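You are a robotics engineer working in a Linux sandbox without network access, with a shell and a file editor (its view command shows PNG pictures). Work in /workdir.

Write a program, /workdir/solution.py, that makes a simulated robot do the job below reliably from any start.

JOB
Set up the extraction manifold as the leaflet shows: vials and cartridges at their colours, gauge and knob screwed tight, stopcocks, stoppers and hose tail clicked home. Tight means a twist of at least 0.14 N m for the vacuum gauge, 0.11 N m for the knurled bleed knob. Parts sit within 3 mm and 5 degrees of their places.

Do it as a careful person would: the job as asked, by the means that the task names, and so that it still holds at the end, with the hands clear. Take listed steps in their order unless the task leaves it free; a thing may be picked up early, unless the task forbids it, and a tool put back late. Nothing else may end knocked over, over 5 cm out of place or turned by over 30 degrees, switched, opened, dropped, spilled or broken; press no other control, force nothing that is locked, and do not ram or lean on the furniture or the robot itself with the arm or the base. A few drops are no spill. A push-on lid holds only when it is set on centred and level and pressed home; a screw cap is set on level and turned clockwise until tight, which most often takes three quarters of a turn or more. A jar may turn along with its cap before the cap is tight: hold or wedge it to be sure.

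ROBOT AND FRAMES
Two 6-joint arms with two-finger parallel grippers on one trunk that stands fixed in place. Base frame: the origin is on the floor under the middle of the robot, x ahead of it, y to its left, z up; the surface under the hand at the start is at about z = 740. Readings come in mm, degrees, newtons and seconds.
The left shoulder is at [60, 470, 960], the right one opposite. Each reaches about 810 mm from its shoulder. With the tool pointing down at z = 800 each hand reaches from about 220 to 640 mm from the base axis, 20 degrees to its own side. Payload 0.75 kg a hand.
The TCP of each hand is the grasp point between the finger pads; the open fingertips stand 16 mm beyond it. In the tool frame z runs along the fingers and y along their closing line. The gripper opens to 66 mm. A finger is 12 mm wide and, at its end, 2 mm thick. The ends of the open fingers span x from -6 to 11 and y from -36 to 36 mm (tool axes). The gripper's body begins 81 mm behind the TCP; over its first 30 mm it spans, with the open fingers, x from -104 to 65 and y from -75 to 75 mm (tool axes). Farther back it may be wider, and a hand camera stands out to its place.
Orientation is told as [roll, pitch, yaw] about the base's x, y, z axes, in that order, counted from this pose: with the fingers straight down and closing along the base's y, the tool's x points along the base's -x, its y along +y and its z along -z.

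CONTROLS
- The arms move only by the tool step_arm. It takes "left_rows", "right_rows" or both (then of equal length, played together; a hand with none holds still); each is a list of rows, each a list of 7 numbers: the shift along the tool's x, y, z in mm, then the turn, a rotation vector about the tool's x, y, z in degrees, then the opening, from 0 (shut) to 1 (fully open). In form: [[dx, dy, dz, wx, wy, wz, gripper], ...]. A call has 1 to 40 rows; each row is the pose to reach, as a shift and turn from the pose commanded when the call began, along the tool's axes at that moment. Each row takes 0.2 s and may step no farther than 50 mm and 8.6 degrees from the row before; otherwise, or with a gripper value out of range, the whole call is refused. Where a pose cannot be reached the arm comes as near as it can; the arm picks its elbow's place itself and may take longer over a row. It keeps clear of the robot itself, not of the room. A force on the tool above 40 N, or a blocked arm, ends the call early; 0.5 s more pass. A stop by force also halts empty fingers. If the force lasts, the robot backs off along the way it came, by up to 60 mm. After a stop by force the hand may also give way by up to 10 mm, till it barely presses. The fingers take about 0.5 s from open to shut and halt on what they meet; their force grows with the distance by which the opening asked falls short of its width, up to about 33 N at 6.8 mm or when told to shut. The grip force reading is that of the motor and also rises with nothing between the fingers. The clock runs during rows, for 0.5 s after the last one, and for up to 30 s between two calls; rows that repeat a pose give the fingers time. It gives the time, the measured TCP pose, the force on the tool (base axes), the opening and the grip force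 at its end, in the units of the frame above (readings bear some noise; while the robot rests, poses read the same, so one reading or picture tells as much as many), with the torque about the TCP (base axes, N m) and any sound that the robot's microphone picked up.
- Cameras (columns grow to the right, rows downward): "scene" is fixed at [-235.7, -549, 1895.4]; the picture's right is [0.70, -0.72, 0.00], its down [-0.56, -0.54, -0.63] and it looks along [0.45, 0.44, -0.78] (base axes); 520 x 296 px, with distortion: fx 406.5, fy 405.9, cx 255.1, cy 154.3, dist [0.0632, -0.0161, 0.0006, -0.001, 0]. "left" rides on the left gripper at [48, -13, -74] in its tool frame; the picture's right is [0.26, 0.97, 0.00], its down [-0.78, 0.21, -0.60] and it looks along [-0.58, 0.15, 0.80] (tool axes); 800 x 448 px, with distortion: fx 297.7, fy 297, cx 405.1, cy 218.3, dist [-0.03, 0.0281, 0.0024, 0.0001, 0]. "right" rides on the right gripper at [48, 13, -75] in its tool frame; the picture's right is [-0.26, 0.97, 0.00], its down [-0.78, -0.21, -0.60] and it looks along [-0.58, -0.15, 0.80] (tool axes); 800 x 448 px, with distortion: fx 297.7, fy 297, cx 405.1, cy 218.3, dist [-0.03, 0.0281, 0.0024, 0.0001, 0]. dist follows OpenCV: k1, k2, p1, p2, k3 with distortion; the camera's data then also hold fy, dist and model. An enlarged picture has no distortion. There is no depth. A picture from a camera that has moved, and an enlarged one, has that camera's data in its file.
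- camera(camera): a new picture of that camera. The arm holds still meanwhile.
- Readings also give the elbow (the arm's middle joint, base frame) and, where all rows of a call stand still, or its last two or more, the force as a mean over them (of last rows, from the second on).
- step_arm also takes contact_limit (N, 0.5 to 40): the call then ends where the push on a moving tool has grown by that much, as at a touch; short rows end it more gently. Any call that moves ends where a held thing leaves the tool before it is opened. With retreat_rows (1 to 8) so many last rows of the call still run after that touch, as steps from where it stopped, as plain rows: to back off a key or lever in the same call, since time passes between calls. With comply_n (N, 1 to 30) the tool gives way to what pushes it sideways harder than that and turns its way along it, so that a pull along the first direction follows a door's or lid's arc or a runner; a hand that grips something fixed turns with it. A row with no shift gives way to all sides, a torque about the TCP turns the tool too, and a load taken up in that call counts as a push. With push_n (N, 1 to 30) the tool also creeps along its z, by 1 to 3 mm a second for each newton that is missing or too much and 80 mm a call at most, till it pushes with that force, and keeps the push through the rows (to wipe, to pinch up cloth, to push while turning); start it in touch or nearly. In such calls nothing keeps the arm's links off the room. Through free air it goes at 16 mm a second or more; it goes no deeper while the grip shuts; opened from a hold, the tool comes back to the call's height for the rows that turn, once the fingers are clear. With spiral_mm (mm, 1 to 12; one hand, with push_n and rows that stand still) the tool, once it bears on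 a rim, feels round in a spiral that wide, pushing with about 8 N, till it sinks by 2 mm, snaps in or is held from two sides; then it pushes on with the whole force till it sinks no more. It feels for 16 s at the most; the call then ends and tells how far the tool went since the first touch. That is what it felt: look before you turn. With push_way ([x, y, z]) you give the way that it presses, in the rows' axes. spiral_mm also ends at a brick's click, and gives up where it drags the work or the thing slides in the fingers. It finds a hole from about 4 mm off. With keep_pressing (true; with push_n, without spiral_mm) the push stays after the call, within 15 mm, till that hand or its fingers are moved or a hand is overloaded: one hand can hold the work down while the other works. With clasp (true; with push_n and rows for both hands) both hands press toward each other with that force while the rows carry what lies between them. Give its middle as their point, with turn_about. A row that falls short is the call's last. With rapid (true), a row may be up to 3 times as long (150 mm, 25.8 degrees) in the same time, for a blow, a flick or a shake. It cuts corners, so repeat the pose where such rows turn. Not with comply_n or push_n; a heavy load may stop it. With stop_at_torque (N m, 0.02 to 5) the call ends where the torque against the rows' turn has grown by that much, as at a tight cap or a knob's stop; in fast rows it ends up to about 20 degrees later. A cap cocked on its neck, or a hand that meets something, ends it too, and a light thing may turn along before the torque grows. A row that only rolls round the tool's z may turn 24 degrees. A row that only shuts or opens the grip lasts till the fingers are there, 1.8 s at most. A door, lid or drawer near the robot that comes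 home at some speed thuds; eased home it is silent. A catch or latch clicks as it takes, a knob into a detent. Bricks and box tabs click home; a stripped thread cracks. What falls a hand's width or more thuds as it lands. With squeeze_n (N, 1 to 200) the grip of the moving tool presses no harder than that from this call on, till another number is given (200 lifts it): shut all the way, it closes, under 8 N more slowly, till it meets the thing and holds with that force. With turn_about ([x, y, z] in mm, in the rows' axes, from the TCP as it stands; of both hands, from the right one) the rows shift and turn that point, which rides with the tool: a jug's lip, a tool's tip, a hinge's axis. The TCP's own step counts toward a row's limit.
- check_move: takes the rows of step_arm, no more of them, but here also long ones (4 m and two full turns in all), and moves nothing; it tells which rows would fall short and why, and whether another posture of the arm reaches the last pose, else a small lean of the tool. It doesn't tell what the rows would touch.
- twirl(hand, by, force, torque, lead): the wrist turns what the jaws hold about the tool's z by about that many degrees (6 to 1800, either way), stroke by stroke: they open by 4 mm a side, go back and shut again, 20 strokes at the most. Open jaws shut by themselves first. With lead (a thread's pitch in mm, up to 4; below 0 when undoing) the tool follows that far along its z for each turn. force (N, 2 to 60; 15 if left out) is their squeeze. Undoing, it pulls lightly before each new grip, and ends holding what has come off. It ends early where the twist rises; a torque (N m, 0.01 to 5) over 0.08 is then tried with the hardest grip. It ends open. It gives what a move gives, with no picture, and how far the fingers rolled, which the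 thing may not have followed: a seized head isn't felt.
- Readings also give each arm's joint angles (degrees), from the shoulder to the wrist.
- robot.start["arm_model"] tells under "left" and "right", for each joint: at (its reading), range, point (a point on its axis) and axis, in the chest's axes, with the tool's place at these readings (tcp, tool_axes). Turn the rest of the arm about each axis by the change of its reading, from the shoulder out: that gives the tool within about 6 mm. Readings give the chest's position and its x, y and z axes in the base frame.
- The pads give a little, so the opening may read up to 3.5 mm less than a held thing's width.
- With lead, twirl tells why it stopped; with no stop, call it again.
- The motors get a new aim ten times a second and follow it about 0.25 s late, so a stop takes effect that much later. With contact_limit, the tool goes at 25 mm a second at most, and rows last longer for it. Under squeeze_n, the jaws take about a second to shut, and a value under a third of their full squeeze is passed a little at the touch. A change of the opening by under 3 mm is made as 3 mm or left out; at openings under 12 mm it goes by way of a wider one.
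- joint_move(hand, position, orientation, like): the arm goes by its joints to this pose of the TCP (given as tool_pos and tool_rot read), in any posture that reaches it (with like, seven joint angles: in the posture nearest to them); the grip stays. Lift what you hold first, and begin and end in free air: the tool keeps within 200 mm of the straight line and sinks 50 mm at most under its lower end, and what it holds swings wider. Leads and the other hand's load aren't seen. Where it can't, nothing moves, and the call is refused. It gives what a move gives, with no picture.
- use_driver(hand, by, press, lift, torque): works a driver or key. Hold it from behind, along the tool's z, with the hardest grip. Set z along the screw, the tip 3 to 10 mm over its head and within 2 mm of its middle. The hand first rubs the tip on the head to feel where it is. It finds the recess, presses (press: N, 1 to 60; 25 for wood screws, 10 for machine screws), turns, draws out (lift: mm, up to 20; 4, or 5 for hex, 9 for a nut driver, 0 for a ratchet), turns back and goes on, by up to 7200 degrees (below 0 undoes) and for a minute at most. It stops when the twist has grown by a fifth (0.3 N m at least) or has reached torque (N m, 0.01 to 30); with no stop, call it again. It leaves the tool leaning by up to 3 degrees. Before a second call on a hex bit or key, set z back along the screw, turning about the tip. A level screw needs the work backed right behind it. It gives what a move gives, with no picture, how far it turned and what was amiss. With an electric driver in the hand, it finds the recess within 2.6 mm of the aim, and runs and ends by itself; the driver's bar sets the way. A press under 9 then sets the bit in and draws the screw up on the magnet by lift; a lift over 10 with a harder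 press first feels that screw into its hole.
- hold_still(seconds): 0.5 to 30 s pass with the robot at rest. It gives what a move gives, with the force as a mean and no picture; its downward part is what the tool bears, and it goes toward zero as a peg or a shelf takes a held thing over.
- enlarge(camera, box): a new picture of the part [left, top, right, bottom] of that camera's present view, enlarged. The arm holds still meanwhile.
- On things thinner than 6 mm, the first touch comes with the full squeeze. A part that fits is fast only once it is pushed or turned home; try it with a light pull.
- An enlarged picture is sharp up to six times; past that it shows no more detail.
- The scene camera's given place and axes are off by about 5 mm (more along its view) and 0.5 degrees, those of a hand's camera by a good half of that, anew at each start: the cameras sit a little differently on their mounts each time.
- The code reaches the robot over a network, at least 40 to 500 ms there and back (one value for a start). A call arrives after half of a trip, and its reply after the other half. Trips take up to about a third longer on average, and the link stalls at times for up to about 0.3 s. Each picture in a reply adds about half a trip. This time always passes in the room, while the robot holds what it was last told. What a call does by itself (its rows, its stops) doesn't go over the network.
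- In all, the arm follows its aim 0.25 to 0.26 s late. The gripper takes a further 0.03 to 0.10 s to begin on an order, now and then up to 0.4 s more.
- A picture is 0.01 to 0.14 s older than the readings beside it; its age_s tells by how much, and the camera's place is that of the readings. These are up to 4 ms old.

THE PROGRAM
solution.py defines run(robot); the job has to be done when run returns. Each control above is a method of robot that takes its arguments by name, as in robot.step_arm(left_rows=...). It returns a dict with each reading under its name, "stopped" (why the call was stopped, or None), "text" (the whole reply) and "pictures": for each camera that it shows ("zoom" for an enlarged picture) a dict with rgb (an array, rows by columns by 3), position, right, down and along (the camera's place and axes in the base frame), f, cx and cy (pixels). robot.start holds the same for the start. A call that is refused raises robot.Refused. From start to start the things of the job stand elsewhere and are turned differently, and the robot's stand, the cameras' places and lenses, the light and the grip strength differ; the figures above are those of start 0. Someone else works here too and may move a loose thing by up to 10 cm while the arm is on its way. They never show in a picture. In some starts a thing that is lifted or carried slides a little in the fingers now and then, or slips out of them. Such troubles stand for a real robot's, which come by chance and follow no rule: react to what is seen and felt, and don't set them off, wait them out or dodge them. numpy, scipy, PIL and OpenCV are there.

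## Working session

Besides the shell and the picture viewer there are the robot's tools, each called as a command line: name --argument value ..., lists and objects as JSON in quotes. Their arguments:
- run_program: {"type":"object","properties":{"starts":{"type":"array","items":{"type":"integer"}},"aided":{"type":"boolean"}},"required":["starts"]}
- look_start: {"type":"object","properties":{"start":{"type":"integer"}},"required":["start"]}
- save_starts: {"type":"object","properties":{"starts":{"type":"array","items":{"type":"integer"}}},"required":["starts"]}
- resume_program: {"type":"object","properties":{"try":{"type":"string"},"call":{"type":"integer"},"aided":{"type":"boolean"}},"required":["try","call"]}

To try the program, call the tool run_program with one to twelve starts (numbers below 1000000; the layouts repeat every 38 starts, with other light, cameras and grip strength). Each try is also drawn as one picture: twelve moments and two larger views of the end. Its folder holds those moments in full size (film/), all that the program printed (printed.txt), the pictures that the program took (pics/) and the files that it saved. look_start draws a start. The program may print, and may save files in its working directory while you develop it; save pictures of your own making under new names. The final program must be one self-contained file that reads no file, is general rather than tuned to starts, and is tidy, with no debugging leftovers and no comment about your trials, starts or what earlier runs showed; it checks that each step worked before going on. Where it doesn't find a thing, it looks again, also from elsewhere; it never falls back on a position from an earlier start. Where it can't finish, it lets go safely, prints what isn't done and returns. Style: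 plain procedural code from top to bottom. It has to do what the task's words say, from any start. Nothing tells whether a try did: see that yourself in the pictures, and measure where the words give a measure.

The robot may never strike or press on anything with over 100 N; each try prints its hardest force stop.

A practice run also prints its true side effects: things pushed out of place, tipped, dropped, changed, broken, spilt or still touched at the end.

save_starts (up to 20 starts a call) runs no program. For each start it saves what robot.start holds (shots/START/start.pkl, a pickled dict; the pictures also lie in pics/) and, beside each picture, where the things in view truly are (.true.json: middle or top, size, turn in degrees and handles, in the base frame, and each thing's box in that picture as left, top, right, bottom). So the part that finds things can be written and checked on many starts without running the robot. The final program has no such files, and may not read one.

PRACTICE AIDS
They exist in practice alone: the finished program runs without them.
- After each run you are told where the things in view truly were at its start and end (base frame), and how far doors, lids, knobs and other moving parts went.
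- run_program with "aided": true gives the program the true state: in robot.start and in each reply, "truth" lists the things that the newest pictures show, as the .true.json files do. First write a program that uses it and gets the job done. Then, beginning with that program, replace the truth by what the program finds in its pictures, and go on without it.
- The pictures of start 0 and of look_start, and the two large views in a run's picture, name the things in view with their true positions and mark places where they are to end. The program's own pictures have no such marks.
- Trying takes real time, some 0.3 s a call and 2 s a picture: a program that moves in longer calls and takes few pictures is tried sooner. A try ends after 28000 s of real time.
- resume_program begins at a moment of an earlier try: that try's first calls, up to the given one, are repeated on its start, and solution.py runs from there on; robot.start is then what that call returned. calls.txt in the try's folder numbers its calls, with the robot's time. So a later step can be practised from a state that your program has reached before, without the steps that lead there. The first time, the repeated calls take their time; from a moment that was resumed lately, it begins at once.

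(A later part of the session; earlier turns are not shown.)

```bash
cd /workdir && cat src/30_views.py src/40_calib.py src/50_find.py
```

```text
# ------------------------------------------------------------------ pictures

TABLE_TINT = np.array([140., 165., 190.])
# For each material, as seen where the table has the tint above: the ranges of
# log brightness, log (red / green) and log (blue / green), and how fast the likeness falls outside them.
MATERIALS = {
    "table": [((4.75, 5.45, .15), (-.21, -.135, .025), (.11, .17, .025))],
    "tray": [((4.45, 4.8, .1), (-.1, -.04, .025), (.06, .12, .025)), ((3.7, 4.45, .12), (-.125, -.06, .02), (.02, .13, .02))],
    "block": [((4.8, 5.25, .12), (-.09, -.02, .025), (.03, .09, .025)), ((4.05, 4.8, .1), (-.13, -.07, .02), (.05, .13, .02))],
    "white": [((5.15, 6., .2), (-.05, .07, .025), (-.05, .05, .025))],
    "pale": [((4.6, 6., .2), (-.05, .07, .025), (-.06, .04, .025))],
    "clear": [((2., 6., .3), (-.05, .2, .025), (-.2, .04, .025))],
    "ground": [((4.5, 5.45, .12), (-.21, -.135, .025), (.11, .17, .025)), ((4.42, 4.8, .1), (-.1, -.055, .02), (.07, .12, .02))],
    "black": [((2., 4.1, .12), (-.12, .08, .05), (-.05, .16, .05)), ((4.1, 4.45, .08), (-.05, .02, .015), (0, .06, .015))],
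    "hole": [((2., 5., .2), (-.1, .1, .06), (-.1, .15, .06))],
    "glass": [((4.5, 5.4, .2), (-.16, -.05, .025), (.02, .1, .025))],
    "red": [((4., 5.4, .2), (.55, 1.6, .15), (-.15, .25, .07))],
    "orange": [((4., 5.4, .2), (.35, .9, .1), (-.8, -.22, .07))],
    "yellow": [((4.3, 5.5, .2), (.05, .3, .07), (-1.8, -.6, .18))],
    "brass": [((2.9, 5.6, .2), (.05, .35, .07), (-1.3, -.35, .12))],
    "green": [((3.8, 5.2, .2), (-1.4, -.45, .12), (-.7, -.2, .1))],
    "blue": [((3.8, 5.2, .2), (-.8, -.2, .1), (.45, 1.2, .1))],
}
STUFF = {name: k for k, name in enumerate(MATERIALS)}
AROUND = np.array([STUFF["table" if name in ("tray", "block") else "ground"] for name in STUFF])


def learn_colours(hand, gain):
    """Tabulates, for a camera with this cast, how much each colour looks like each material."""
    rgb = np.indices((64, 64, 64), np.float32).reshape(3, -1) * 4 + 1.5
    r, g, b = rgb * np.float32(gain)[:, None] + 12
    tinted = np.maximum(np.clip((250 - rgb.max(0)) / 10, 0, 1), rgb.min(0) < 205)
    tones = np.log((r + g + b) / 3), tinted * np.log(r / g), tinted * np.log(b / g)
    table = []
    for looks in MATERIALS.values():
        beyond = np.min([sum(((t - t.clip(low, high)) / fall) ** 2 for t, (low, high, fall) in zip(tones, ranges))
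                         for ranges in looks], 0)
        table.append((255 / (1 + .25 * beyond) ** 2).astype(np.uint8))
    S.gain[hand] = gain
    S.likeness[hand] = np.array(table)


def colour_codes(rgb):
    levels = rgb.astype(np.int32) >> 2
    return levels[..., 0] << 12 | levels[..., 1] << 6 | levels[..., 2]


def suits(hand, codes, inner, outer):
    """From -1 to 1: how much more colours look like the inner material than like the outer one."""
    return (S.likeness[hand][inner, codes] - S.likeness[hand][outer, codes].astype(np.float32)) / 255


def make_view(hand, picture, q, width):
    """A picture without distortion, with the arm's state and a mask of the fingers."""
    rgb, f = np.ascontiguousarray(picture["rgb"]), float(picture["f"])
    centre = np.array([picture["cx"], picture["cy"]], float)
    blank = np.zeros(rgb.shape[:2], np.uint8)
    if np.any(picture.get("dist", 0)):
        lens, plain = (np.array([[f, 0, centre[0]], [0, fy, centre[1]], [0, 0, 1]]) for fy in (picture.get("fy", f), f))
        maps = cv2.initUndistortRectifyMap(lens, np.array(picture["dist"], float), None, plain, blank.shape[::-1], cv2.CV_32F)
        rgb = cv2.remap(rgb, *maps, cv2.INTER_CUBIC, borderMode=cv2.BORDER_REPLICATE)
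        blank = cv2.remap(blank, *maps, cv2.INTER_NEAREST, borderValue=1)
    view = Record(hand=hand, rgb=rgb, blank=blank, f=f, centre=centre, q=np.array(q), width=width, maps={})
    view.hidden = finger_mask(view, (-1, 1), 3)
    return view


def pixels(view, X):
    """Where points, given in the camera's frame, lie in the picture."""
    return X[..., :2] / np.maximum(X[..., 2:], 1.) * view.f + view.centre


def sample(image, uv):
    uv = np.asarray(uv, np.float32)
    flat = uv.reshape(-1, uv.shape[-2], 2)
    values = cv2.remap(image, flat[..., 0], flat[..., 1], cv2.INTER_LINEAR, borderMode=cv2.BORDER_REPLICATE)
    return values.reshape(uv.shape[:-1] + image.shape[2:])


def look_up(image, uv, outside):
    u, v = np.moveaxis(np.rint(uv).astype(int), -1, 0)
    inside = (u >= 2) & (u < image.shape[1] - 2) & (v >= 2) & (v < image.shape[0] - 2)
    return np.where(inside, image[v * inside, u * inside], outside)


def back_to_front(pieces, eye):
    least, most = np.array([p.least for p in pieces]), np.array([p.most for p in pieces])
    beyond = least[:, None] >= most - .005
    before = (beyond & (eye > most)).any(2) | (beyond.transpose(1, 0, 2) & (eye < least)).any(2)
    before = before & ~before.T | ((most[:, 2] == least[:, 2]) & (eye[2] > most[:, 2]))[:, None] & (np.arange(len(pieces)) == 0)
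    before[0, 0] = False
    left, order = list(range(len(pieces))), []
    while left:
        order.append(pieces[left.pop(int(before[left][:, left].sum(1).argmin()))])
    return order


def paint(view, T, shape):
    """Draws a shape whose pose in the camera's frame is T: which piece each pixel shows, and their outlines."""
    order = back_to_front([p for p in shape if p.stuff], inv(T)[:3, 3])
    labels, outlines = np.zeros(view.rgb.shape[:2], np.uint8), []
    for p in order:
        X = apply(T, p.points)
        ahead = X[:, 2] > 4
        if ahead.sum() < 3:
            continue
        uv = pixels(view, X[ahead])
        hull = cv2.convexHull(uv.astype(np.float32), returnPoints=False)[:, 0]
        outlines.append((p.stuff, p.points[ahead][hull], uv[hull]))
        cv2.fillConvexPoly(labels, np.rint(uv[hull].clip(-2e4, 2e4) * 16).astype(np.int32), len(outlines), shift=4)
    return labels, outlines


def finger_mask(view, sides, margin):
    shape = [p for side in sides for p in finger(side, view.width)]
    mask = (paint(view, inv(mount(view.hand)), shape)[0] > 0).astype(np.uint8)
    return cv2.dilate(mask, np.ones((2 * margin + 1,) * 2, np.uint8)) | view.blank


def outline_marks(view, T, shape, spacing):
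    """Points along the edges that the shape should show, with their outward normals and both sides' materials."""
    labels, outlines = paint(view, T, shape)
    found = []
    for k, (stuff, X, uv) in enumerate(outlines):
        X, uv = np.vstack([X, X[:1]]), np.vstack([uv, uv[:1]])
        steps = np.diff(uv, axis=0)
        way = np.r_[0, np.cumsum(norm(steps))]
        count = int(np.clip(way[-1] / spacing, 10, 600))
        at = (np.arange(count) + .5) * way[-1] / count
        side = np.minimum(np.searchsorted(way, at) - 1, len(steps) - 1)
        share = ((at - way[side]) / (norm(steps)[side] + 1e-9))[:, None]
        found.append(np.c_[X[side] * (1 - share) + X[side + 1] * share, unit(steps[side] @ [[0, -1], [1, 0]]),
                           np.full(count, k + 1)])
    found = np.vstack(found) if found else np.zeros((0, 6))
    X, normal, label = found[:, :3], found[:, 3:5], found[:, 5].astype(int)
    uv = pixels(view, apply(T, X))
    inner, outer = look_up(labels, uv - 1.5 * normal, 255), look_up(labels, uv + 1.5 * normal, 255)
    stuffs = np.full(256, -1)
    stuffs[1:len(outlines) + 1] = [STUFF[o[0]] for o in outlines]
    keep = (inner == label) & (outer < label) & (stuffs[inner] != stuffs[outer]) & (look_up(view.hidden, uv, 1) == 0)
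    inner, outer = stuffs[inner[keep]], stuffs[outer[keep]]
    return X[keep], uv[keep], normal[keep], inner, np.where(outer < 0, AROUND[inner], outer)


def find_edges(view, T, shape, reach):
    """Seeks each expected edge within reach (pixels) along its normal."""
    X, uv, normal, inner, outer = outline_marks(view, T, shape, max(5., min(reach, 10)))
    edges = Record(X=X, normal=normal, target=uv, weight=np.zeros(len(X)), offset=np.zeros(len(X)))
    if len(X) == 0:
        return edges
    step = max(.5, reach / 12)
    pad, half = max(2, int(round(2.5 / step)) + 1), max(1, int(round(1 / step)))
    s = np.arange(-int(reach / step) - pad, int(reach / step) + pad + 1) * step
    track = uv[:, None] + normal[:, None] * s[:, None]
    along = (normal @ [[0, 1], [-1, 0]])[:, None] * 1.2
    rgb = sum(sample(view.rgb, track + k * along).astype(np.float32) for k in (-1, 0, 1)) / 3
    fit = suits(view.hand, colour_codes(rgb), inner[:, None], outer[:, None])
    shut = look_up(view.hidden, track, 1) > 0
    rgb *= S.gain[view.hand].astype(np.float32)
    slope, light_slope = (norm((v[:, 2 * half:] - v[:, :-2 * half])[:, pad - half:half - pad]) for v in (rgb, rgb ** 1.5))
    change = np.clip(fit[:, :-2 * pad] - fit[:, 2 * pad:], 0, 1.2) * (fit[:, :-2 * pad] > -.3)
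    farther = np.maximum.accumulate(np.pad(slope, ((0, 0), (0, pad + half)))[:, ::-1], 1)[:, ::-1][:, pad + half:]
    outermost = (outer == STUFF["ground"]) * np.select([inner == STUFF["clear"], inner == STUFF["black"]], [1, .45])
    change = np.maximum(change, outermost[:, None] / (1 + (farther / 12) ** 2))
    change = change * ~(shut[:, :-2 * pad] | shut[:, 2 * pad:])
    s = s[pad:-pad]
    best = (change * slope / (slope + 30) / (1 + .5 * (s / reach) ** 2)).argmax(1)
    near = abs(s - s[best][:, None]) <= max(1.6, step)
    mass = (np.maximum(light_slope - .6 * (light_slope * near).max(1)[:, None], 0) + 1e-9) * near
    edges.offset = (mass * s).sum(1) / mass.sum(1)
    edges.target = uv + normal * edges.offset[:, None]
    edges.weight = np.clip(change[np.arange(len(X)), best] * 2 - .2, 0, 1) * np.clip((slope * near).max(1) / 10 - .5, 0, 1)
    return edges


def edge_equations(view, T, edges):
    """How far the edges lie off, and how that changes with a small shift and turn of the thing in its own axes."""
    X = apply(T, edges.X)
    miss = dot(edges.target - pixels(view, X), edges.normal)
    pull = np.c_[edges.normal, -dot(edges.normal, X[:, :2]) / X[:, 2]] * (view.f / X[:, 2:]) @ T[:3, :3]
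    return miss, np.c_[pull, np.cross(edges.X, pull)]


def fit_shape(views, cameras, shape, T, slack, reaches=(12, 6, 3, 2), play=0.):
    """Moves the pose T till the shape's edges meet those in the views.

    slack (6 x 6) is the covariance of T, and play (mm) is by how much the views may disagree. Gives the pose, the share of the edges
    that agree with it in each view, and how firmly they hold it (6 x 6)."""
    first, prior = T, np.linalg.inv(slack)
    for reach in reaches:
        found = [find_edges(v, inv(C) @ T, shape, reach) for v, C in zip(views, cameras)]
        for scale in (.6 * reach, .3 * reach, .18 * reach, .18 * reach):
            firmness, pull, shares, counts = np.zeros((6, 6)), np.zeros(6), [], []
            for v, C, edges in zip(views, cameras, found):
                miss, J = edge_equations(v, inv(C) @ T, edges)
                w = edges.weight / (1 + (miss / scale) ** 2) ** 1.5 / max(.6, .4 * reach) ** 2
                firmness += J.T @ (J * w[:, None])
                pull += J.T @ (w * miss)
                shares.append((edges.weight * (abs(miss) < 1 + v.f / 900 + play * v.f / norm(T[:3, 3] - C[:3, 3]))).sum() / (len(miss) + 3))
                counts.append(len(miss))
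            T = T @ nudge(np.linalg.solve(firmness + prior, pull - prior @ gap(first, T)))
    return Record(T=T, shares=np.array(shares), counts=np.array(counts), firmness=firmness,
                  share=np.dot(shares, counts) / (sum(counts) + 5))


def spread(T, place, angle):
    """The covariance, in T's own axes, of errors that are given along the base's axes (mm and degrees)."""
    R = np.kron(np.eye(2), T[:3, :3])
    return R.T @ np.diag(np.r_[np.broadcast_to(place, 3), np.broadcast_to(angle, 3) * DEG] ** 2) @ R


# ------------------------------------------------------------------ where the hands and cameras truly are

# For each arm: six joint offsets, three joints' give under weight, and the camera's shift and turn on its mount.
ARM_SLACK = np.r_[np.full(6, 3 * DEG), np.full(3, .25 * DEG), 4, 4, 6, np.full(3, .5 * DEG)]
GIVING_JOINTS = np.eye(6)[[1, 2, 4]]


def joint_errors(hand, q, errors=None):
    errors = S.errors[hand] if errors is None else errors
    return errors[:6] + errors[6:9] @ GIVING_JOINTS * weight_torque(hand, q)


def true_tool(hand, q, errors=None):
    return forward(hand, q + joint_errors(hand, q, errors))


def mount(hand, errors=None):
    """The camera's pose in the tool's frame."""
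    return S.given_mount[hand] @ nudge((S.errors[hand] if errors is None else errors)[9:])


def camera_of(view):
    return true_tool(view.hand, view.q) @ mount(view.hand)


def tool_reading(reply, hand):
    R = Rotation.from_euler("xyz", reply[hand + "_tool_rot"], degrees=True).as_matrix() @ TOOL_DOWN
    return pose(R, reply[hand + "_tool_pos"])


def joint_signs(hand):
    return np.array([-SIDE[hand], 1, 1, -SIDE[hand], 1, -SIDE[hand]]) * DEG


def joint_reading(reply, hand):
    """The joint angles that give the tool's pose as it is read."""
    q = np.array(reply[hand + "_joint angles"], float)[[0, 1, 3, 4, 5, 6]] * joint_signs(hand)
    read = tool_reading(reply, hand)
    weights = np.r_[np.ones(3), np.full(3, 1 / DEG)]
    T = forward(hand, q)
    miss = np.r_[read[:3, 3] - T[:3, 3], turn_vector(read[:3, :3] @ T[:3, :3].T)] * weights
    J = jacobian(hand, q) * weights[:, None]
    return q + np.linalg.solve(J.T @ J + np.eye(6) / DEG ** 2, J.T @ miss)


def picture_pose(picture):
    u, _, v = np.linalg.svd(np.array([picture["right"], picture["down"], picture["along"]], float).T)
    return pose(u @ v, picture["position"])


def note_sighting(view, plate, seen, firmness):
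    """Keeps a plate's pose as a camera saw it (plate None: the hand's own fingers), to calibrate with."""
    if plate is None:
        blur = spread(np.eye(4), .1, .3)
    else:
        lever = np.eye(6)
        lever[:3, 3:] = np.cross(np.eye(3), inv(seen)[:3, 3]).T * -1
        blur = lever @ spread(np.eye(4), .25, .07) @ lever.T
    values, axes = np.linalg.eigh(np.linalg.inv(np.linalg.inv(firmness + 1e-6 * np.eye(6)) + blur))
    S.sightings.append(Record(hand=view.hand, q=view.q, plate=plate, seen=seen, stay=plate and plate.stay,
                              weights=(axes * np.sqrt(values.clip(0))).T))


def calibrate(rounds=3):
    """Finds the arms' errors and the plates' poses that best explain all sightings."""
    stays = list({id(s.stay): s.stay for s in S.sightings if s.plate}.values())
    slot = {id(stay): k for k, stay in enumerate(stays)}
    size = len(ARM_SLACK)
    count = 2 * size + 6 * len(stays)
    for _ in range(rounds):
        normal, pull = np.zeros((count, count)), np.zeros(count)
        for k, hand in enumerate(HANDS):
            own = slice(k * size, (k + 1) * size)
            normal[own, own] += np.diag(ARM_SLACK ** -2)
            pull[own] -= S.errors[hand] / ARM_SLACK ** 2
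            group = [s for s in S.sightings if s.hand == hand]
            if not group:
                continue
            q, seen = np.array([s.q for s in group]), np.array([s.seen for s in group])
            loose = np.array([s.plate is not None for s in group])[:, None, None]
            places = np.array([s.stay.T if s.plate else np.eye(4) for s in group])

            def misses(errors):
                return gap(places, np.where(loose, true_tool(hand, q, errors), np.eye(4)) @ mount(hand, errors) @ seen)
            miss = misses(S.errors[hand])
            slopes = np.stack([(misses(S.errors[hand] + d) - miss) / d.sum() for d in np.diag(ARM_SLACK * 1e-3)], -1)
            for s, m, slope in zip(group, miss, slopes):
                J = np.zeros((6, count))
                J[:, own] = slope
                if s.plate:
                    J[:, 2 * size + 6 * slot[id(s.stay)]:][:, :6] = -np.eye(6)
                J, m = s.weights @ J, s.weights @ m
                s.misfit = norm(m)
                w = 1 / (1 + (s.misfit / 5) ** 2) if _ or S.calibrated else 1 / (1 + s.misfit / 5)
                normal += w * J.T @ J
                pull -= w * J.T @ m
        for k, stay in enumerate(stays):
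            own, prior = slice(2 * size + 6 * k, 2 * size + 6 * k + 6), np.linalg.inv(stay.slack)
            normal[own, own] += prior
            pull[own] -= prior @ gap(level(*stay.T[:2, 3], stay.height, yaw_of(stay.T)), stay.T)
        S.doubt = np.linalg.inv(normal)
        step = S.doubt @ pull
        for k, hand in enumerate(HANDS):
            S.errors[hand] = S.errors[hand] + step[k * size:(k + 1) * size]
        for k, stay in enumerate(stays):
            stay.T = stay.T @ nudge(step[2 * size + 6 * k:][:6])


# ------------------------------------------------------------------ finding things

BENCH = np.array([[150., -560.], [850., 950.]])


def material_map(view, stuff):
    """For each pixel, how much it looks like a material, from 1 to 255; 0 where the fingers are."""
    if stuff not in view.maps:
        likeness, k, smooth = S.likeness[view.hand], STUFF[stuff], cv2.blur(view.rgb, (3, 3))
        if stuff == "clear":
            contrast = cv2.morphologyEx(smooth[..., 1], cv2.MORPH_GRADIENT, np.ones((5, 5), np.uint8))
            looks = np.clip((contrast * np.float32(S.gain[view.hand][1]) - 10) * 10, 0, 255).astype(np.uint8)
        elif stuff in ("table", "ground"):
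            looks = likeness[k][colour_codes(smooth)]
        else:
            looks = cv2.subtract(likeness[k], likeness[AROUND[k]]).ravel()[colour_codes(smooth)]
        view.maps[stuff] = np.maximum(looks, 1) * (view.hidden == 0)
    return view.maps[stuff]


def layer_map(views, stuff, z, corner, cell, size):
    """A map of the level plane at height z: how much each spot looks like the material, over the views that see it."""
    total, seen = np.zeros(size[::-1], np.float32), np.zeros(size[::-1], np.float32)
    for view in views:
        plane = (inv(camera_of(view)) @ [[cell, 0, corner[0]], [0, cell, corner[1]], [0, 0, z], [0, 0, 1]])[:3]
        lens = np.array([[view.f, 0, view.centre[0]], [0, view.f, view.centre[1]], [0, 0, 1]])
        layer = cv2.warpPerspective(material_map(view, stuff), lens @ plane, size,
                                    flags=cv2.INTER_NEAREST | cv2.WARP_INVERSE_MAP)
        slope = plane[2].astype(np.float32)
        depth = slope[0] * np.arange(size[0], dtype="f") + (slope[1] * np.arange(size[1], dtype="f") + slope[2])[:, None]
        weight = ((layer > 0) & (depth > 40) & (depth < 800)) * np.minimum(np.float32(view.f) / np.maximum(depth, 40), 2)
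        total += weight * layer
        seen += weight
    return total / (255 * (seen + .05)), seen


def vote(views, probes, region, cell, yaws, count, apart, allowed=None, maps=None):
    """The best places (x, y, yaw, score) for a pattern of probes: groups of material, weight, height and points."""
    margin = int(max(72, *[norm(np.array(p[3])).max() for p in probes]) / cell) + 2
    inner = np.ceil((region[1] - region[0]) / cell).astype(int)
    size, maps = tuple(int(n) for n in inner + 2 * margin), {} if maps is None else maps
    for stuff, _, z, _ in probes:
        if (stuff, z, size) not in maps:
            maps[stuff, z, size] = layer_map(views, stuff, z, region[0] - margin * cell, cell, size)[0]
    layers = [maps[stuff, z, size] * np.float32(weight / len(points)) for stuff, weight, z, points in probes]
    best, best_yaw = np.full(inner[::-1], -9., np.float32), np.zeros(inner[::-1], np.float32)
    for yaw in yaws:
        score = np.zeros_like(best)
        for layer, probe in zip(layers, probes):
            for i, j in np.rint(np.array(probe[3]) @ about(2, yaw)[:2, :2].T / cell).astype(int) + margin:
                score += layer[j:j + inner[1], i:i + inner[0]]
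        best_yaw[score > best] = yaw
        np.maximum(best, score, out=best)
    if allowed is not None:
        best[~allowed] = -9
    places = []
    for _ in range(count):
        j, i = np.unravel_index(best.argmax(), best.shape)
        places.append((*(region[0] + cell * np.array([i, j])), float(best_yaw[j, i]), float(best[j, i])))
        cv2.circle(best, (int(i), int(j)), int(apart / cell), -9., -1)
    return places


def part_probes(kind, mode, height):
    """Points inside a resting part, by material and height, and a ring of bare ground around it."""
    shape = [p for p in SHAPES[kind] if p.solid and (p.stuff != "clear" or kind == "hose tail")]
    groups = {}
    for p in shape:
        core = np.linspace(p.low, p.high, 2 * int(1 + p.half[2] / 3) + 1)[1::2]
        across = np.r_[[[0, 0]], CIRCLE[::9] * .6 * p.half[0]] if p.half[0] > 7 else np.zeros((1, 2))
        for x, y, z in apply(mode.T, [(*(p.middle[:2] + at), z) for z in core for at in across]):
            if z > 0:
                groups.setdefault(p.stuff, {}).setdefault(round(z / 6) * 6 + height, []).append((x, y))
    if kind == "gauge" and mode.name == "upright":
        groups = {"pale": {height + 36: CIRCLE[::6] * 14}, "black": {height + 24: CIRCLE[::3] * 21}}
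    telling = "orange" if kind == "stopcock" else next(iter(groups))
    weights = {stuff: 1 if len(groups) == 1 else .8 if stuff == telling else .3 for stuff in groups}
    probes = [(stuff, weights[stuff] * len(points) / sum(map(len, layers.values())), z, np.array(points))
              for stuff, layers in groups.items() for z, points in layers.items()]
    X = apply(mode.T, np.vstack([p.points for p in shape]))
    ring = CIRCLE[::3] * ((X.max(0) - X.min(0))[:2] / 2 + 9) + (X.max(0) + X.min(0))[:2] / 2
    return probes + [("ground", .4, height, ring)] + [(stuff, -weight, round(X[:, 2].mean() / 6) * 6 + height, ring * 1.15)
                                                      for stuff, weight in weights.items()]


def within(thing, spots, margin):
    """Which spots (... x 2) lie over a thing, or within the margin of it."""
    X = np.vstack([p.points for p in thing.shape])
    X = X @ (level(0, 0, 0, -yaw_of(thing.T)) @ thing.T)[:3, :3].T
    local = (spots - thing.T[:2, 3]) @ about(2, yaw_of(thing.T))[:2, :2]
    return ((local > X.min(0)[:2] - margin) & (local < X.max(0)[:2] + margin)).all(-1)


def views_of(point, views, count, but=()):
    """The views that show a point best, from directions as unlike as can be."""
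    rated = []
    for view in views:
        camera = camera_of(view)
        X = apply(inv(camera), point)
        around = pixels(view, X + np.c_[CIRCLE[::6] * 12, np.zeros(6)])
        if X[2] > 50 and not look_up(view.hidden, around, 1).any():
            line = np.linspace(point, camera[:3, 3], 40)[3:]
            if all(distance_to(t, line).min() > 2 for t in S.things if not any(t is b for b in but)):
                rated.append([min(view.f / norm(X), 5), unit(point - camera[:3, 3]), view])
    chosen = []
    while rated and len(chosen) < count:
        _, sight, view = rated.pop(int(np.argmax([r[0] for r in rated])))
        chosen.append(view)
        for r in rated:
            r[0] *= min(1, .4 + angle_between(r[1], sight))
    return chosen


def agreement(view, T, shape):
    """How well the colours inside a shape's outline suit its materials, each of which counts alike."""
    labels, outlines = paint(view, T, shape)
    v, u = np.nonzero(labels)
    shown = view.hidden[v, u] == 0
    stuffs = np.array([0] + [STUFF[o[0]] for o in outlines])[labels[v, u]][shown]
    codes = colour_codes(view.rgb[v, u][shown])
    marks = [(min(1, 4 * (stuffs == k).mean()), suits(view.hand, codes[stuffs == k], k, STUFF["ground"]).mean())
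             for k in np.unique(stuffs) if k != STUFF["clear"]]
    return sum(w * m for w, m in marks) / sum(w for w, _ in marks) if marks else .6


def fit_part(kind, T, views, place=(6, 6, 2), angle=(4, 4, 15)):
    """Fits a part to views, and rates the fit from 0 to 1."""
    cameras = [camera_of(v) for v in views]
    middle = shift(0, 0, HEIGHT[kind] / 2)
    lever = np.eye(6)
    lever[:3, 3:] = np.cross(np.eye(3), middle[:3, 3]).T * -1
    scale = max(v.f / norm(apply(T, middle[:3, 3]) - C[:3, 3]) for v, C in zip(views, cameras))
    first = np.clip(np.max(place) * scale, 4, 40)
    reaches = np.geomspace(first, 2, 2 + int(np.log2(first / 2)))
    fit = fit_shape(views, cameras, SHAPES[kind], T, lever @ spread(T, place, angle) @ lever.T, reaches, .5)
    colours = np.mean([agreement(v, inv(C) @ fit.T, SHAPES[kind]) for v, C in zip(views, cameras)])
    fit.rating = fit.share * np.clip(.4 + colours, 0, 1)
    fit.colours = colours
    return fit


def supports(region, everywhere):
    """The levels that a part may rest on in a region: height, whether it has holes, its extent, and a test of spots."""
    plates = [t for t in S.things if t.kind in PLATES or t.kind == "leaflet"]
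    tops = {"tray": TRAY_TOP, **({"cover": COVER_TOP, "chamber": BLOCK_TOP} if everywhere else {})}
    levels = [(TABLE, False, region, lambda spots: ~np.any([within(t, spots, 0) for t in plates], 0))]
    for t in plates:
        low, high = bounds(t)
        extent = np.array([np.maximum(low[:2] - 4, region[0]), np.minimum(high[:2] + 4, region[1])])
        if t.kind in tops and (extent[1] > extent[0] + 4).all():
            levels.append((t.T[2, 3] + tops[t.kind], t.kind == "tray", extent, lambda spots, t=t: within(t, spots, 2)))
    return levels


def seek_part(kind, views, region, but=(), everywhere=False, tries=5, maps=None):
    """Fits of a part to the views, best first, at places that no other known part takes."""
    others = [t for t in S.things if t.kind in RESTS and not any(t is b for b in but)]
    guesses, maps = [], {} if maps is None else maps
    for height, holed, extent, over in supports(region, everywhere):
        spots = np.indices(np.ceil((extent[1] - extent[0]) / 2).astype(int)).T * 2 + extent[0]
        allowed = over(spots) & ~np.any([np.zeros(spots.shape[:2], bool), *[within(t, spots, 3) for t in others]], 0)
        for mode in RESTS[kind]:
            if holed or not mode.sunk:
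                yaws = [0] if mode.round else np.arange(24) * 15 * DEG
                for x, y, yaw, score in vote(views, part_probes(kind, mode, height), extent, 2, yaws, PART_COUNTS[kind] + 2, 20, allowed, maps):
                    guesses.append((score, mode, height, x, y, yaw))
    places, fits = [], []
    for score, mode, height, x, y, yaw in sorted(guesses, key=lambda g: -g[0]):
        first = next((p for p in places if np.hypot(p[0] - x, p[1] - y) < 20), None)
        if first is None and len(places) < tries:
            first = x, y, score
            places.append(first)
        if first is None or score < max(.45, first[2] - .3):
            continue
        shown = views_of(apply(level(x, y, height, yaw) @ mode.T, [0, 0, HEIGHT[kind] / 2]), views, 3, but)
        for half_turn in (0,) if mode.round or family(kind) not in ("hose tail", "stopper", "knob") else (0, np.pi):
            if shown:
                start = level(x, y, height, yaw + half_turn) @ mode.T
                fit = fit_part(kind, start, shown)
                fit.rating *= np.exp(-(angle_between(fit.T[2, :3], start[2, :3]) / .4) ** 2)
                fit.rating *= .85 if mode.name == "inverted" else 1
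                fit.mode, fit.height, fit.score, fit.views = mode, height, score, shown
                fits.append(fit)
    return sorted(fits, key=lambda f: -f.rating)
```

```bash
cd /workdir && cat src/60_move.py src/65_room.py src/70_survey.py
```

```text
# ------------------------------------------------------------------ driving the arms

JOINT_LOW = np.array([-100, -95, 10, -165, 16, -168]) * DEG
JOINT_HIGH = np.array([100, 64, 170, 165, 120, 168]) * DEG
SAG = np.array([0, -.2, -.1, -.7, -.27, -1]) * DEG          # per N m of weight
FRICTION = np.array([.17, .55, .15, .12, .22, .18]) * DEG   # how far a joint trails its aim
LOAD_FRICTION = np.array([0, .09, .1, 0, 0, 0]) * DEG


def call(control, **arguments):
    reply = getattr(S.robot, control)(**arguments)
    take_readings(reply)
    return reply


def take_readings(reply):
    for hand in HANDS:
        S.q[hand], S.width[hand] = joint_reading(reply, hand), float(reply[hand + "_width"])


def tool(hand):
    return true_tool(hand, S.q[hand])


def joints_for(hand, T):
    """What the joints must read for the tool to be truly at T; NaN where out of reach."""
    q = backward(hand, T)
    return q - joint_errors(hand, q - S.errors[hand][:6])


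def leeway(q):
    """How far (radians) the joints are from their limits and from a stretched elbow; below 0 if out of reach."""
    return np.nan_to_num(np.minimum(q - JOINT_LOW, JOINT_HIGH - q).min(-1), nan=-1.)


def lag(hand, q):
    """By how much the aim leads each joint against its weight, and by how much more to make it move."""
    torque = weight_torque(hand, q) + S.load[hand] * load_torque(hand, q)
    return SAG * torque, FRICTION + LOAD_FRICTION * abs(torque)


def load_torque(hand, q):
    points, axes, T = chain(hand, q)
    return .00981 * np.cross(T[..., None, :3, 3] - points, axes)[..., 2]


def rows_for(hand, aims):
    """The rows of one call for as many of the aims as fit into it, and the aim of each row."""
    origin, last, played, rows = forward(hand, S.aim[hand]), S.aim[hand], [], [np.zeros(6)]
    for aim in aims:
        step = (gap(origin, forward(hand, aim)) - rows[-1]) / [49, 49, 49, 8.4 * DEG, 8.4 * DEG, 8.4 * DEG]
        parts = np.linspace(last, aim, 2 + int(max(norm(step[:3]), norm(step[3:])) * 1.02))[1:]
        if played and (len(rows) + len(parts) > 41 or norm(rows[-1][3:]) > 110 * DEG):
            break
        rows += list(gap(origin, forward(hand, parts)))
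        played.append(len(parts))
        last = aim
    return np.array(rows[1:]) / [1, 1, 1, DEG, DEG, DEG], played


def send(hand, aims, openings=None, **options):
    """Plays aims for the joints, as a rule one a row, in as many calls as it takes."""
    openings = np.broadcast_to(S.opening[hand] if openings is None else openings, len(aims))
    while True:
        rows, played = rows_for(hand, aims)
        done = len(played)
        rows = np.c_[rows, np.repeat(np.clip(openings[:done] / FULL_OPENING, 0, 1), played)]
        reply = call("step_arm", **{hand + "_rows": rows.round(4).tolist()}, **options)
        S.aim[hand], S.opening[hand] = aims[done - 1], float(openings[done - 1])
        if "out of reach" in reply["text"]:
            reply["stopped"] = reply["stopped"] or "out of reach"
        if reply["stopped"]:
            S.aim[hand] = S.q[hand] + lag(hand, S.q[hand])[0] + S.trim[hand]
        aims, openings = aims[done:], openings[done:]
        if reply["stopped"] or len(aims) == 0:
            return reply


def in_steps(hand, waypoints, stride, twist):
    """Joint angles along waypoints, so that no step is longer than stride (mm) or turns more than twist (degrees)."""
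    dense = np.vstack([np.linspace(a, b, 24, endpoint=False) for a, b in zip(waypoints[:-1], waypoints[1:])] + [waypoints[-1]])
    T = forward(hand, dense)
    steps = gap(T[:-1], T[1:])
    effort = np.max([norm(steps[:, :3]) / stride, norm(steps[:, 3:]) / DEG / twist, abs(np.diff(dense, axis=0)).max(1) / DEG / twist / 1.2], 0)
    way = np.r_[0, np.cumsum(effort + 1e-9)]
    marks = [0.]
    while marks[-1] < way[-1]:
        marks.append(marks[-1] + min(1., .3 + .35 * (len(marks) - 1), .2 + .45 * (way[-1] - marks[-1])))
    marks = np.array(marks[1:]) * way[-1] / marks[-1]
    return np.stack([np.interp(marks, way, dense[:, j]) for j in range(6)], 1)


def follow(hand, waypoints, stride=42., twist=7., dwell=2, opening=None, **options):
    """Takes the joints through waypoints, leading each by its lag, and leaves them at rest in the last."""
    path = in_steps(hand, np.vstack([S.q[hand], waypoints]), stride, twist)
    way = np.tanh(np.diff(np.vstack([S.q[hand], path]), axis=0) * len(path) ** .5 / (.06 * DEG))
    sag, friction = lag(hand, path)
    aims = path + sag + way * friction + S.trim[hand]
    rest = path[-1] + sag[-1] + S.trim[hand]
    aims = np.vstack([aims] + [aims[-1]] * dwell + [rest])
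    return send(hand, aims, opening, **options)


def resync(hand):
    """Gives the arm an absolute aim again, where it stands in free air."""
    S.aim[hand], S.trim[hand] = S.q[hand] + lag(hand, S.q[hand])[0], np.zeros(6)
    T = forward(hand, S.aim[hand])
    angles = Rotation.from_matrix(T[:3, :3] @ TOOL_DOWN).as_euler("xyz", degrees=True)
    try:
        call("joint_move", hand=hand, position=T[:3, 3].tolist(), orientation=angles.tolist(),
             like=np.insert(S.aim[hand] / joint_signs(hand), 2, 0).tolist())
    except S.robot.Refused:
        pass


def arrive(hand, goal, within=.5, tries=4):
    """Corrects the joints till the tool is at their goal."""
    for _ in range(tries):
        miss = gap(forward(hand, S.q[hand]), forward(hand, goal))
        if norm(miss[:3]) + 30 * norm(miss[3:]) < within:
            break
        if follow(hand, goal, dwell=3)["stopped"]:
            break
        S.trim[hand] = S.trim[hand] + .7 * np.clip(goal - S.q[hand], -.5 * DEG, .5 * DEG)


# ------------------------------------------------------------------ keeping clear

FAR = 60.
HAND_BODY = np.array([*[(x, y, -97, 17) for x in (-14, 18) for y in range(-60, 61, 20)],
                      *[(x, y, z, 19) for x in (-45, -68, -91) for y in (-10, 10) for z in (-100, -130)],
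                      (48, -13, -82, 17), (48, 13, -82, 17), (30, 0, -110, 22),
                      (0, 0, -130, 42), (0, 0, -165, 42), (0, 0, -200, 38)], float)
STAND = Record(T=np.eye(4), shape=[block(600, 1400, 0, 835, (-115, 0)),
                                   *[block(300, 200, 835, 915, (10, y)) for y in (-470, 470)],
                                   *[drum(None, (70, 915), (70, 1000), at=(60, y)) for y in (-470, 470)]])
WALL = Record(T=np.eye(4), shape=[block(200, 3000, 0, 1300, (980, 0))])


def hand_balls(width):
    """Balls (x, y, z, radius) that cover the gripper, in the tool's frame."""
    balls = []
    for z in (16.5, 11, 4, -4, -13, -24, -36, -46, -57, -68, -79):
        x0, x1, y0, y1 = (np.interp(-z, [-16.5, 38, 46, 57, 68, 80], sizes) for sizes in (
            [-2.7, -21.3, -24, -26, -28, -28], [7.2, 18, 26, 34, 28, 26], [0, 5, 6, 6, 6, 6], [1.7, 25.7, 28, 31, 33, 33]))
        section = lattice(x1 - x0, y1 - y0, 3 if z > -10 else 4, 2, ((x0 + x1) / 2, (width + y0 + y1) / 2))
        balls += [(x, side * y, z, 0) for x, y in section for side in (-1, 1)]
    return np.vstack([balls, HAND_BODY])


def thing_balls(thing):
    """Balls that cover a thing, in its own frame."""
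    balls = []
    for p in thing.shape:
        if p.solid and p.round:
            radius = min(p.half[0], p.half[2] + 3)
            rim = CIRCLE[::6] * (p.half[0] - radius) if p.half[0] > radius + 1 else np.zeros((1, 2))
            balls += [(*(p.middle[:2] + at), z, radius) for at in rim for z in np.linspace(p.low, p.high, 2 + int(p.half[2] / 8))]
        elif p.solid:
            outline = lattice(*2 * p.half[:2], *(2 + p.half[:2] // 8).astype(int), p.middle[:2], rim=True)
            balls += [(*at, z, 0) for at in outline for z in (p.low, p.high)]
    return np.array(balls)


def distance_to(thing, X):
    """Signed distance from points (n x 3) to a thing."""
    X = apply(inv(thing.T), X).astype(np.float32)
    least = np.full(len(X), 1e3, np.float32)
    for p in thing.shape:
        if p.solid:
            x, y, z = abs(X - p.middle.astype(np.float32)).T
            if p.round:
                flat = np.hypot(x, y) - p.half[0]
            else:
                x, y = x - p.half[0], y - p.half[1]
                flat = np.hypot(x.clip(0), y.clip(0)) + np.maximum(x, y).clip(None, 0)
            z = z - p.half[2]
            least = np.minimum(least, np.hypot(flat.clip(0), z.clip(0)) + np.maximum(flat, z).clip(None, 0))
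    return least


def bounds(thing):
    X = apply(thing.T, np.vstack([p.points for p in thing.shape]))
    return X.min(0), X.max(0)


def clearance(X, radii, things, floor=TABLE):
    """For each set of balls (n x m x 3), its least distance from the things and the table, up to FAR."""
    radii = np.broadcast_to(radii, X.shape[:2])
    least = np.minimum(X[..., 2] - radii - floor, FAR)
    for thing in things:
        low, high = bounds(thing)
        near = X[..., 2] - radii - least.min(1, keepdims=True) < high[2]
        for k in (0, 1):
            near &= abs(X[..., k] - (low[k] + high[k]) / 2) - radii < (high[k] - low[k]) / 2 + FAR
        if near.any():
            least[near] = np.minimum(least[near], distance_to(thing, X[near]) - radii[near])
    return least.min(1)


def obstacles(*but):
    held = [h.thing for h in S.held.values() if h]
    return [t for t in [STAND, WALL, *S.unknown, *S.things] if not any(t is b for b in [*but, *held])]


def arm_balls(hand, q, width=None, laden=True):
    """Balls that cover the forearm, the hand and what it holds: their middles (n x m x 3) and radii."""
    balls = hand_balls(S.width[hand] if width is None else width)
    held = S.held[hand]
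    if held and laden:
        own = thing_balls(held.thing)
        balls = np.vstack([balls, np.c_[apply(held.grip, own[:, :3]), own[:, 3]]])
    points, _, T = chain(hand, q + joint_errors(hand, q))
    share = np.linspace(0, .85, 6)[:, None]
    forearm = points[:, 2:3] * (1 - share) + points[:, 3:4] * share
    return np.concatenate([apply(T, balls[:, :3]), forearm], 1), np.r_[balls[:, 3], np.full(6, 36.)]


def room_at(hand, q, but=(), width=None, laden=True):
    """How much room the arm has at each of the joint angles q (n x 6)."""
    X, radii = arm_balls(hand, q, width, laden)
    room = clearance(X, radii, obstacles(*but))
    points = chain(hand, q)[0]
    upper, offset = (points[:, 2] - points[:, 1])[:, None], X[:, :-6] - points[:, 1:2]
    share = np.clip(dot(offset, upper) / dot(upper, upper), 0, 1)[..., None]
    room = np.minimum(room, (norm(offset - share * upper) - radii[:-6]).min(1) - 45)
    Y, others = arm_balls(OTHER[hand], S.q[OTHER[hand]][None])
    Y, others, X, radii = Y[0, ::5], others[::5], X[:, ::5], radii[::5]
    apart = np.sqrt(np.maximum(dot(X, X)[..., None] + dot(Y, Y) - 2 * X @ Y.T, 0)) - radii[:, None] - others
    return np.minimum(room, apart.min((1, 2)) - 40)


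def raised(hand, q, height):
    """Joint angles with the tool up to so much higher, drawn in toward the shoulder where it must be."""
    T = forward(hand, q)
    inward = unit((SHOULDER[hand] - T[:3, 3]) * [1, 1, 0])
    for up, back in ((1, 0), (1, .3), (1, .6), (.6, .6), (.3, .6)):
        higher = backward(hand, shift(*height * (up * EZ + back * inward)) @ T)
        if leeway(higher) > 0:
            return higher
    return q


def find_way(hand, goal, margin=22.):
    """Waypoints through free air from where the arm is to the goal."""
    start = S.q[hand]
    ends = room_at(hand, np.array([start, goal]))
    tips = forward(hand, np.array([start, goal]))[:, :3, 3]

    def free(a, b):
        q = np.linspace(a, b, 3 + int(abs(b - a) @ [20, 20, 16, 9, 9, 5]))
        need = np.minimum(margin, (ends - 2.5 + .2 * norm(forward(hand, q)[:, None, :3, 3] - tips)).min(1))
        return (room_at(hand, q) >= need).all()

    if free(start, goal):
        return [goal]
    for height in (50, 110, 180, 260):
        first, last = raised(hand, start, height), raised(hand, goal, height)
        for way in ([start, first, goal], [start, last, goal], [start, first, last, goal]):
            if all(free(a, b) for a, b in zip(way[:-1], way[1:])):
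                return way[1:]
    trees = [[[start]], [[goal]]]
    for turn_number in range(400):
        tree, other = trees[turn_number % 2], trees[1 - turn_number % 2]
        lure = np.clip((start + goal) / 2 + S.random.normal(size=6) * [.5, .5, .4, .5, .5, .9] - [0, .3, 0, 0, 0, 0], JOINT_LOW, JOINT_HIGH)
        branch = min(tree, key=lambda b: norm(b[-1] - lure))
        step = branch[-1] + (lure - branch[-1]) * min(1, S.random.uniform(.15, .8) / norm(lure - branch[-1]))
        if free(branch[-1], step):
            tree.append(branch + [step])
            meeting = min(other, key=lambda b: norm(b[-1] - step))
            if free(step, meeting[-1]):
                way = tree[-1] + meeting[::-1]
                return (way[::-1] if turn_number % 2 else way)[1:]
    raise Trouble(f"no free way for the {hand} arm")


def travel(hand, goal, **pace):
    reply = follow(hand, np.array(find_way(hand, goal)), **pace)
    if reply["stopped"]:
        resync(hand)
        raise Trouble(f"the {hand} arm was stopped on its way: {reply['stopped']}")


# ------------------------------------------------------------------ looking about

CLEAR_RAY = unit([0, -.42, 1])  # a line of sight, in the camera's frame, that passes well over the fingertips


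def take_view(hand, point=None, zoom=1.):
    """A new picture from a hand's camera, enlarged about a point if one is given."""
    if point is None:
        picture = S.robot.camera(camera=hand)["pictures"][hand]
    else:
        plain = S.lens[hand]
        size = np.array([800, 448]) / zoom
        middle = pixels(plain, apply(inv(tool(hand) @ mount(hand)), point))
        corner = np.clip(middle - size / 2, 0, [800, 448] - size)
        picture = S.robot.enlarge(camera=hand, box=np.r_[corner, corner + size].astype(int).tolist())["pictures"]["zoom"]
    q = backward_near(hand, picture_pose(picture) @ inv(S.given_mount[hand]), S.q[hand])
    return make_view(hand, picture, q if np.isfinite(q).all() else S.q[hand], S.width[hand])


def viewpoints(hand, point, distances, steepest=50, count=500, but=()):
    """Joint angles from which the camera has a free sight of a point, and the directions that it looks in."""
    slant = steepest * DEG * np.sqrt(S.random.uniform(0, 1, count))
    R = (about(2, S.random.uniform(-np.pi, np.pi, count)) @ about(1, slant) @ about(2, S.random.uniform(-np.pi, np.pi, count))
         @ TOOL_DOWN @ swing(mount(hand)[:3, :3] @ CLEAR_RAY, EZ))
    sight = R @ mount(hand)[:3, :3] @ CLEAR_RAY
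    eye = point - sight * S.random.uniform(*distances, count)[:, None]
    q = joints_for(hand, pose(R, eye - R @ mount(hand)[:3, 3]))
    good = np.flatnonzero((leeway(q) > 4 * DEG) & (abs(q[:, 3]) < 110 * DEG))
    if len(good):
        line = np.linspace(point - 25 * sight[good], eye[good], 30, axis=1)
        good = good[(room_at(hand, q[good]) > 30) & (clearance(line, 0, obstacles(*S.unknown, *but)) > 4)]
    return q[good], sight[good]


def effort(hand, q):
    return (abs(q - S.q[hand]) * [2, 2, 1.5, 1, 1, .7]).max(-1)


def view_point(hand, point, distances, zoom, unlike=(), steepest=50, but=()):
    """Looks at a point from a handy place, in a direction unlike those given. None if the arm can't."""
    q, sight = viewpoints(hand, point, distances, steepest, but=but)
    if len(q) == 0:
        return None
    cost = effort(hand, q) + 1.5 * angle_between(sight, -EZ)
    for earlier in unlike:
        cost = cost + 8 * np.maximum(40 * DEG - angle_between(sight, earlier), 0)
    travel(hand, q[cost.argmin()], dwell=1)
    view = take_view(hand, point if zoom > 1 else None, zoom)
    view.sight = sight[cost.argmin()]
    return view


def table_gain(views):
    """The factors that turn the table's colour in these views into the usual one."""
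    colours = []
    for view in views:
        spots = np.c_[lattice(300, 700, 30, 60, (430, 250 * SIDE[view.hand])), np.full(1800, TABLE)]
        uv = pixels(view, apply(inv(camera_of(view)), spots))
        colours.append(sample(view.rgb, uv)[look_up(view.hidden, uv, 1) == 0] + 1.)
    colours = np.vstack(colours)
    colours = colours[colours.sum(1) > np.percentile(colours.sum(1), 35)]
    blueness = colours[:, 2] / colours[:, 0]
    return TABLE_TINT / np.median(colours[blueness > np.percentile(blueness, 45)], 0)


def sight_fingers(hand):
    """Tells from the open fingertips how the camera sits on the hand."""
    view = take_view(hand, apply(tool(hand), [2, 0, 12]), 2.6)
    view.hidden = view.blank
    blades = [finger(side, view.width)[0] for side in (-1, 1)]
    fit = fit_shape([view], [mount(hand)], blades, np.eye(4), spread(np.eye(4), 6, .3), (60, 30, 12, 6, 3, 2))
    if fit.share > .65:
        note_sighting(view, None, inv(mount(hand)) @ fit.T, fit.firmness)
        calibrate()
    return fit.share > .65


def settle(plate, T, height=TABLE, exact=True):
    """Notes that a plate has come to rest in a new place."""
    plate.T = level(*T[:2, 3], height, yaw_of(T))
    plate.stay = Record(T=plate.T, height=height, slack=spread(plate.T, [100, 100, .3 if exact else 2], [.1, .1, 50] if exact else [1, 1, 50]))


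def seek_plate(kind, view, region, height=TABLE):
    """The best fit of a plate to one view, or None."""
    camera = camera_of(view)
    probes = [(stuff, weight, z + height, points) for stuff, weight, z, points in PATTERNS[kind]]
    fits = []
    for x, y, yaw, score in vote([view], probes, region, 4, np.arange(72) * 5 * DEG, 2, 40):
        for half_turn in (0, np.pi) if kind == "tray" else (0,):
            if score > .7:
                T = level(x, y, height, yaw + half_turn)
                fits.append(fit_shape([view], [camera], SHAPES[kind], T, spread(T, [15, 15, 30], 4), (14, 9, 5, 3, 2)))
    best = max(fits, key=lambda f: f.share * f.counts[0] ** .3, default=None)
    return best if best and best.share > .55 and best.counts[0] > 50 else None


def record(view, plate, fit):
    note_sighting(view, plate, inv(camera_of(view)) @ fit.T, fit.firmness)
    calibrate()
    for thing in S.things:
        if thing.kind in PLATES:
            thing.T = thing.stay.T


def sight_plate(view, plate):
    """Finds a known plate in a view and calibrates with it; tells whether it was seen."""
    wide = not S.calibrated
    fit = fit_shape([view], [camera_of(view)], plate.shape, plate.T, spread(plate.T, 12, 3), (20, 12, 6, 3, 2) if wide else (8, 4, 2))
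    if fit.share < .55 and fit.counts[0] > 50:
        fit = seek_plate(plate.kind, view, plate.T[:2, 3] + [[-120], [120]], plate.stay.height) or fit
    seen = fit.share > .55 and fit.counts[0] > 50
    if seen:
        record(view, plate, fit)
    note("sight", view.hand, plate.kind, fit.share, fit.counts[0], S.sightings[-1].misfit, gap(plate.T, fit.T) * [1, 1, 1, 57, 57, 57])
    return seen


def known(kind):
    return [t for t in S.things if t.kind == kind]


def middle_of(thing):
    return apply(thing.T, thing.shape[0].middle + [0, 0, thing.shape[0].half[2]] if thing.kind in PLATES else [0, 0, HEIGHT[thing.kind] / 2])


def find_plates():
    """Overlooks the bench from high up till the four plates are found."""
    spots = {"left": [(420, 560), (430, 200), (600, 450), (300, 450), (480, 0), (450, 750)],
             "right": [(400, -200), (450, 50), (500, -350), (350, -80), (450, 200), (300, -300)]}
    for hand in HANDS:
        views = [view_point(hand, np.array([*spot, TABLE]), (430, 480), 1, steepest=25) for spot in spots[hand][:2]]
        learn_colours(hand, table_gain([v for v in views if v]))
        for spot in spots[hand]:
            if sight_fingers(hand):
                break
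            view_point(hand, np.array([*spot, TABLE]), (300, 400), 1, steepest=25)
        S.views += [v for v in views if v]
    for attempt in range(12):
        for kind in PLATES:
            if not known(kind):
                fits = [(seek_plate(kind, v, BENCH), v) for v in S.views[-4 if attempt == 0 else -2:]]
                fits = [(fit, v) for fit, v in fits if fit]
                if fits:
                    fit, view = max(fits, key=lambda f: f[0].share * f[0].counts[0] ** .3)
                    plate = Record(kind=kind, name=kind, shape=SHAPES[kind], finder=view.hand)
                    settle(plate, fit.T)
                    S.things.append(plate)
                    note("found", kind, attempt, view.hand, fit.share, fit.counts, fit.T[:3, 3], yaw_of(fit.T) / DEG)
                    record(view, plate, fit)
        if all(known(kind) for kind in PLATES):
            return
        for hand in HANDS:
            spot = spots[hand][(attempt + 2) % 6]
            S.views.append(view_point(hand, np.array([*spot, TABLE]), (330, 480), 1, steepest=30) or S.views[-1])
    raise Trouble("not found: " + ", ".join(kind for kind in PLATES if not known(kind)))


def calibrate_arm(hand, count):
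    """Looks at the plates from many postures, each as unlike the earlier ones as can be."""
    plates = [t for t in S.things if t.kind in PLATES]
    choices = [(plate, q) for plate in plates
               for q in viewpoints(hand, middle_of(plate), (190, 300), 50, 400, [plate])[0][:80]]
    if not choices:
        return
    angles = np.array([q for _, q in choices]) * [1.5, 1.5, 1.5, 1, 1, .6]
    picks = [int(effort(hand, np.array([q for _, q in choices])).argmin())]
    while len(picks) < count:
        taken = np.array([sum(choices[k][0] is plate for k in picks) for plate, _ in choices])
        picks.append(int((norm(angles[:, None] - angles[picks]).min(1) / (1 + .3 * taken)).argmax()))
    while picks:
        plate, q = choices[picks.pop(int(np.argmin([effort(hand, choices[k][1]) for k in picks])))]
        travel(hand, q, dwell=1)
        view = take_view(hand, middle_of(plate), 1.6)
        sight_plate(view, plate)
        S.views.append(view)


def park(hand):
    R = about(2, SIDE[hand] * .5) @ TOOL_DOWN
    travel(hand, backward(hand, pose(R, [270, SIDE[hand] * 560, 1080])), dwell=0)


def begin(robot):
    start = robot.start
    S.__dict__.clear()
    S.robot, S.random = robot, np.random.default_rng(1)
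    S.q, S.width, S.aim, S.trim, S.gain, S.likeness = {}, {}, {}, {}, {}, {}
    S.errors = {h: np.zeros(len(ARM_SLACK)) for h in HANDS}
    S.held, S.load = dict.fromkeys(HANDS), dict.fromkeys(HANDS, 0.)
    S.things, S.views, S.sightings, S.calibrated = [], [], [], False
    S.unknown = [Record(T=np.eye(4), shape=[block(700, 2000, 0, 875, (540, 0)), block(300, 1000, 0, 1025, (740, 150))])]
    take_readings(start)
    S.opening = dict.fromkeys(HANDS, FULL_OPENING)
    S.given_mount = {h: inv(tool_reading(start, h)) @ picture_pose(start["pictures"][h]) for h in HANDS}
    S.lens = {h: Record(f=start["pictures"][h]["f"], centre=np.array([start["pictures"][h][c] for c in ("cx", "cy")])) for h in HANDS}
    for hand in HANDS:
        resync(hand)
    for hand in HANDS:
        park(hand)
```

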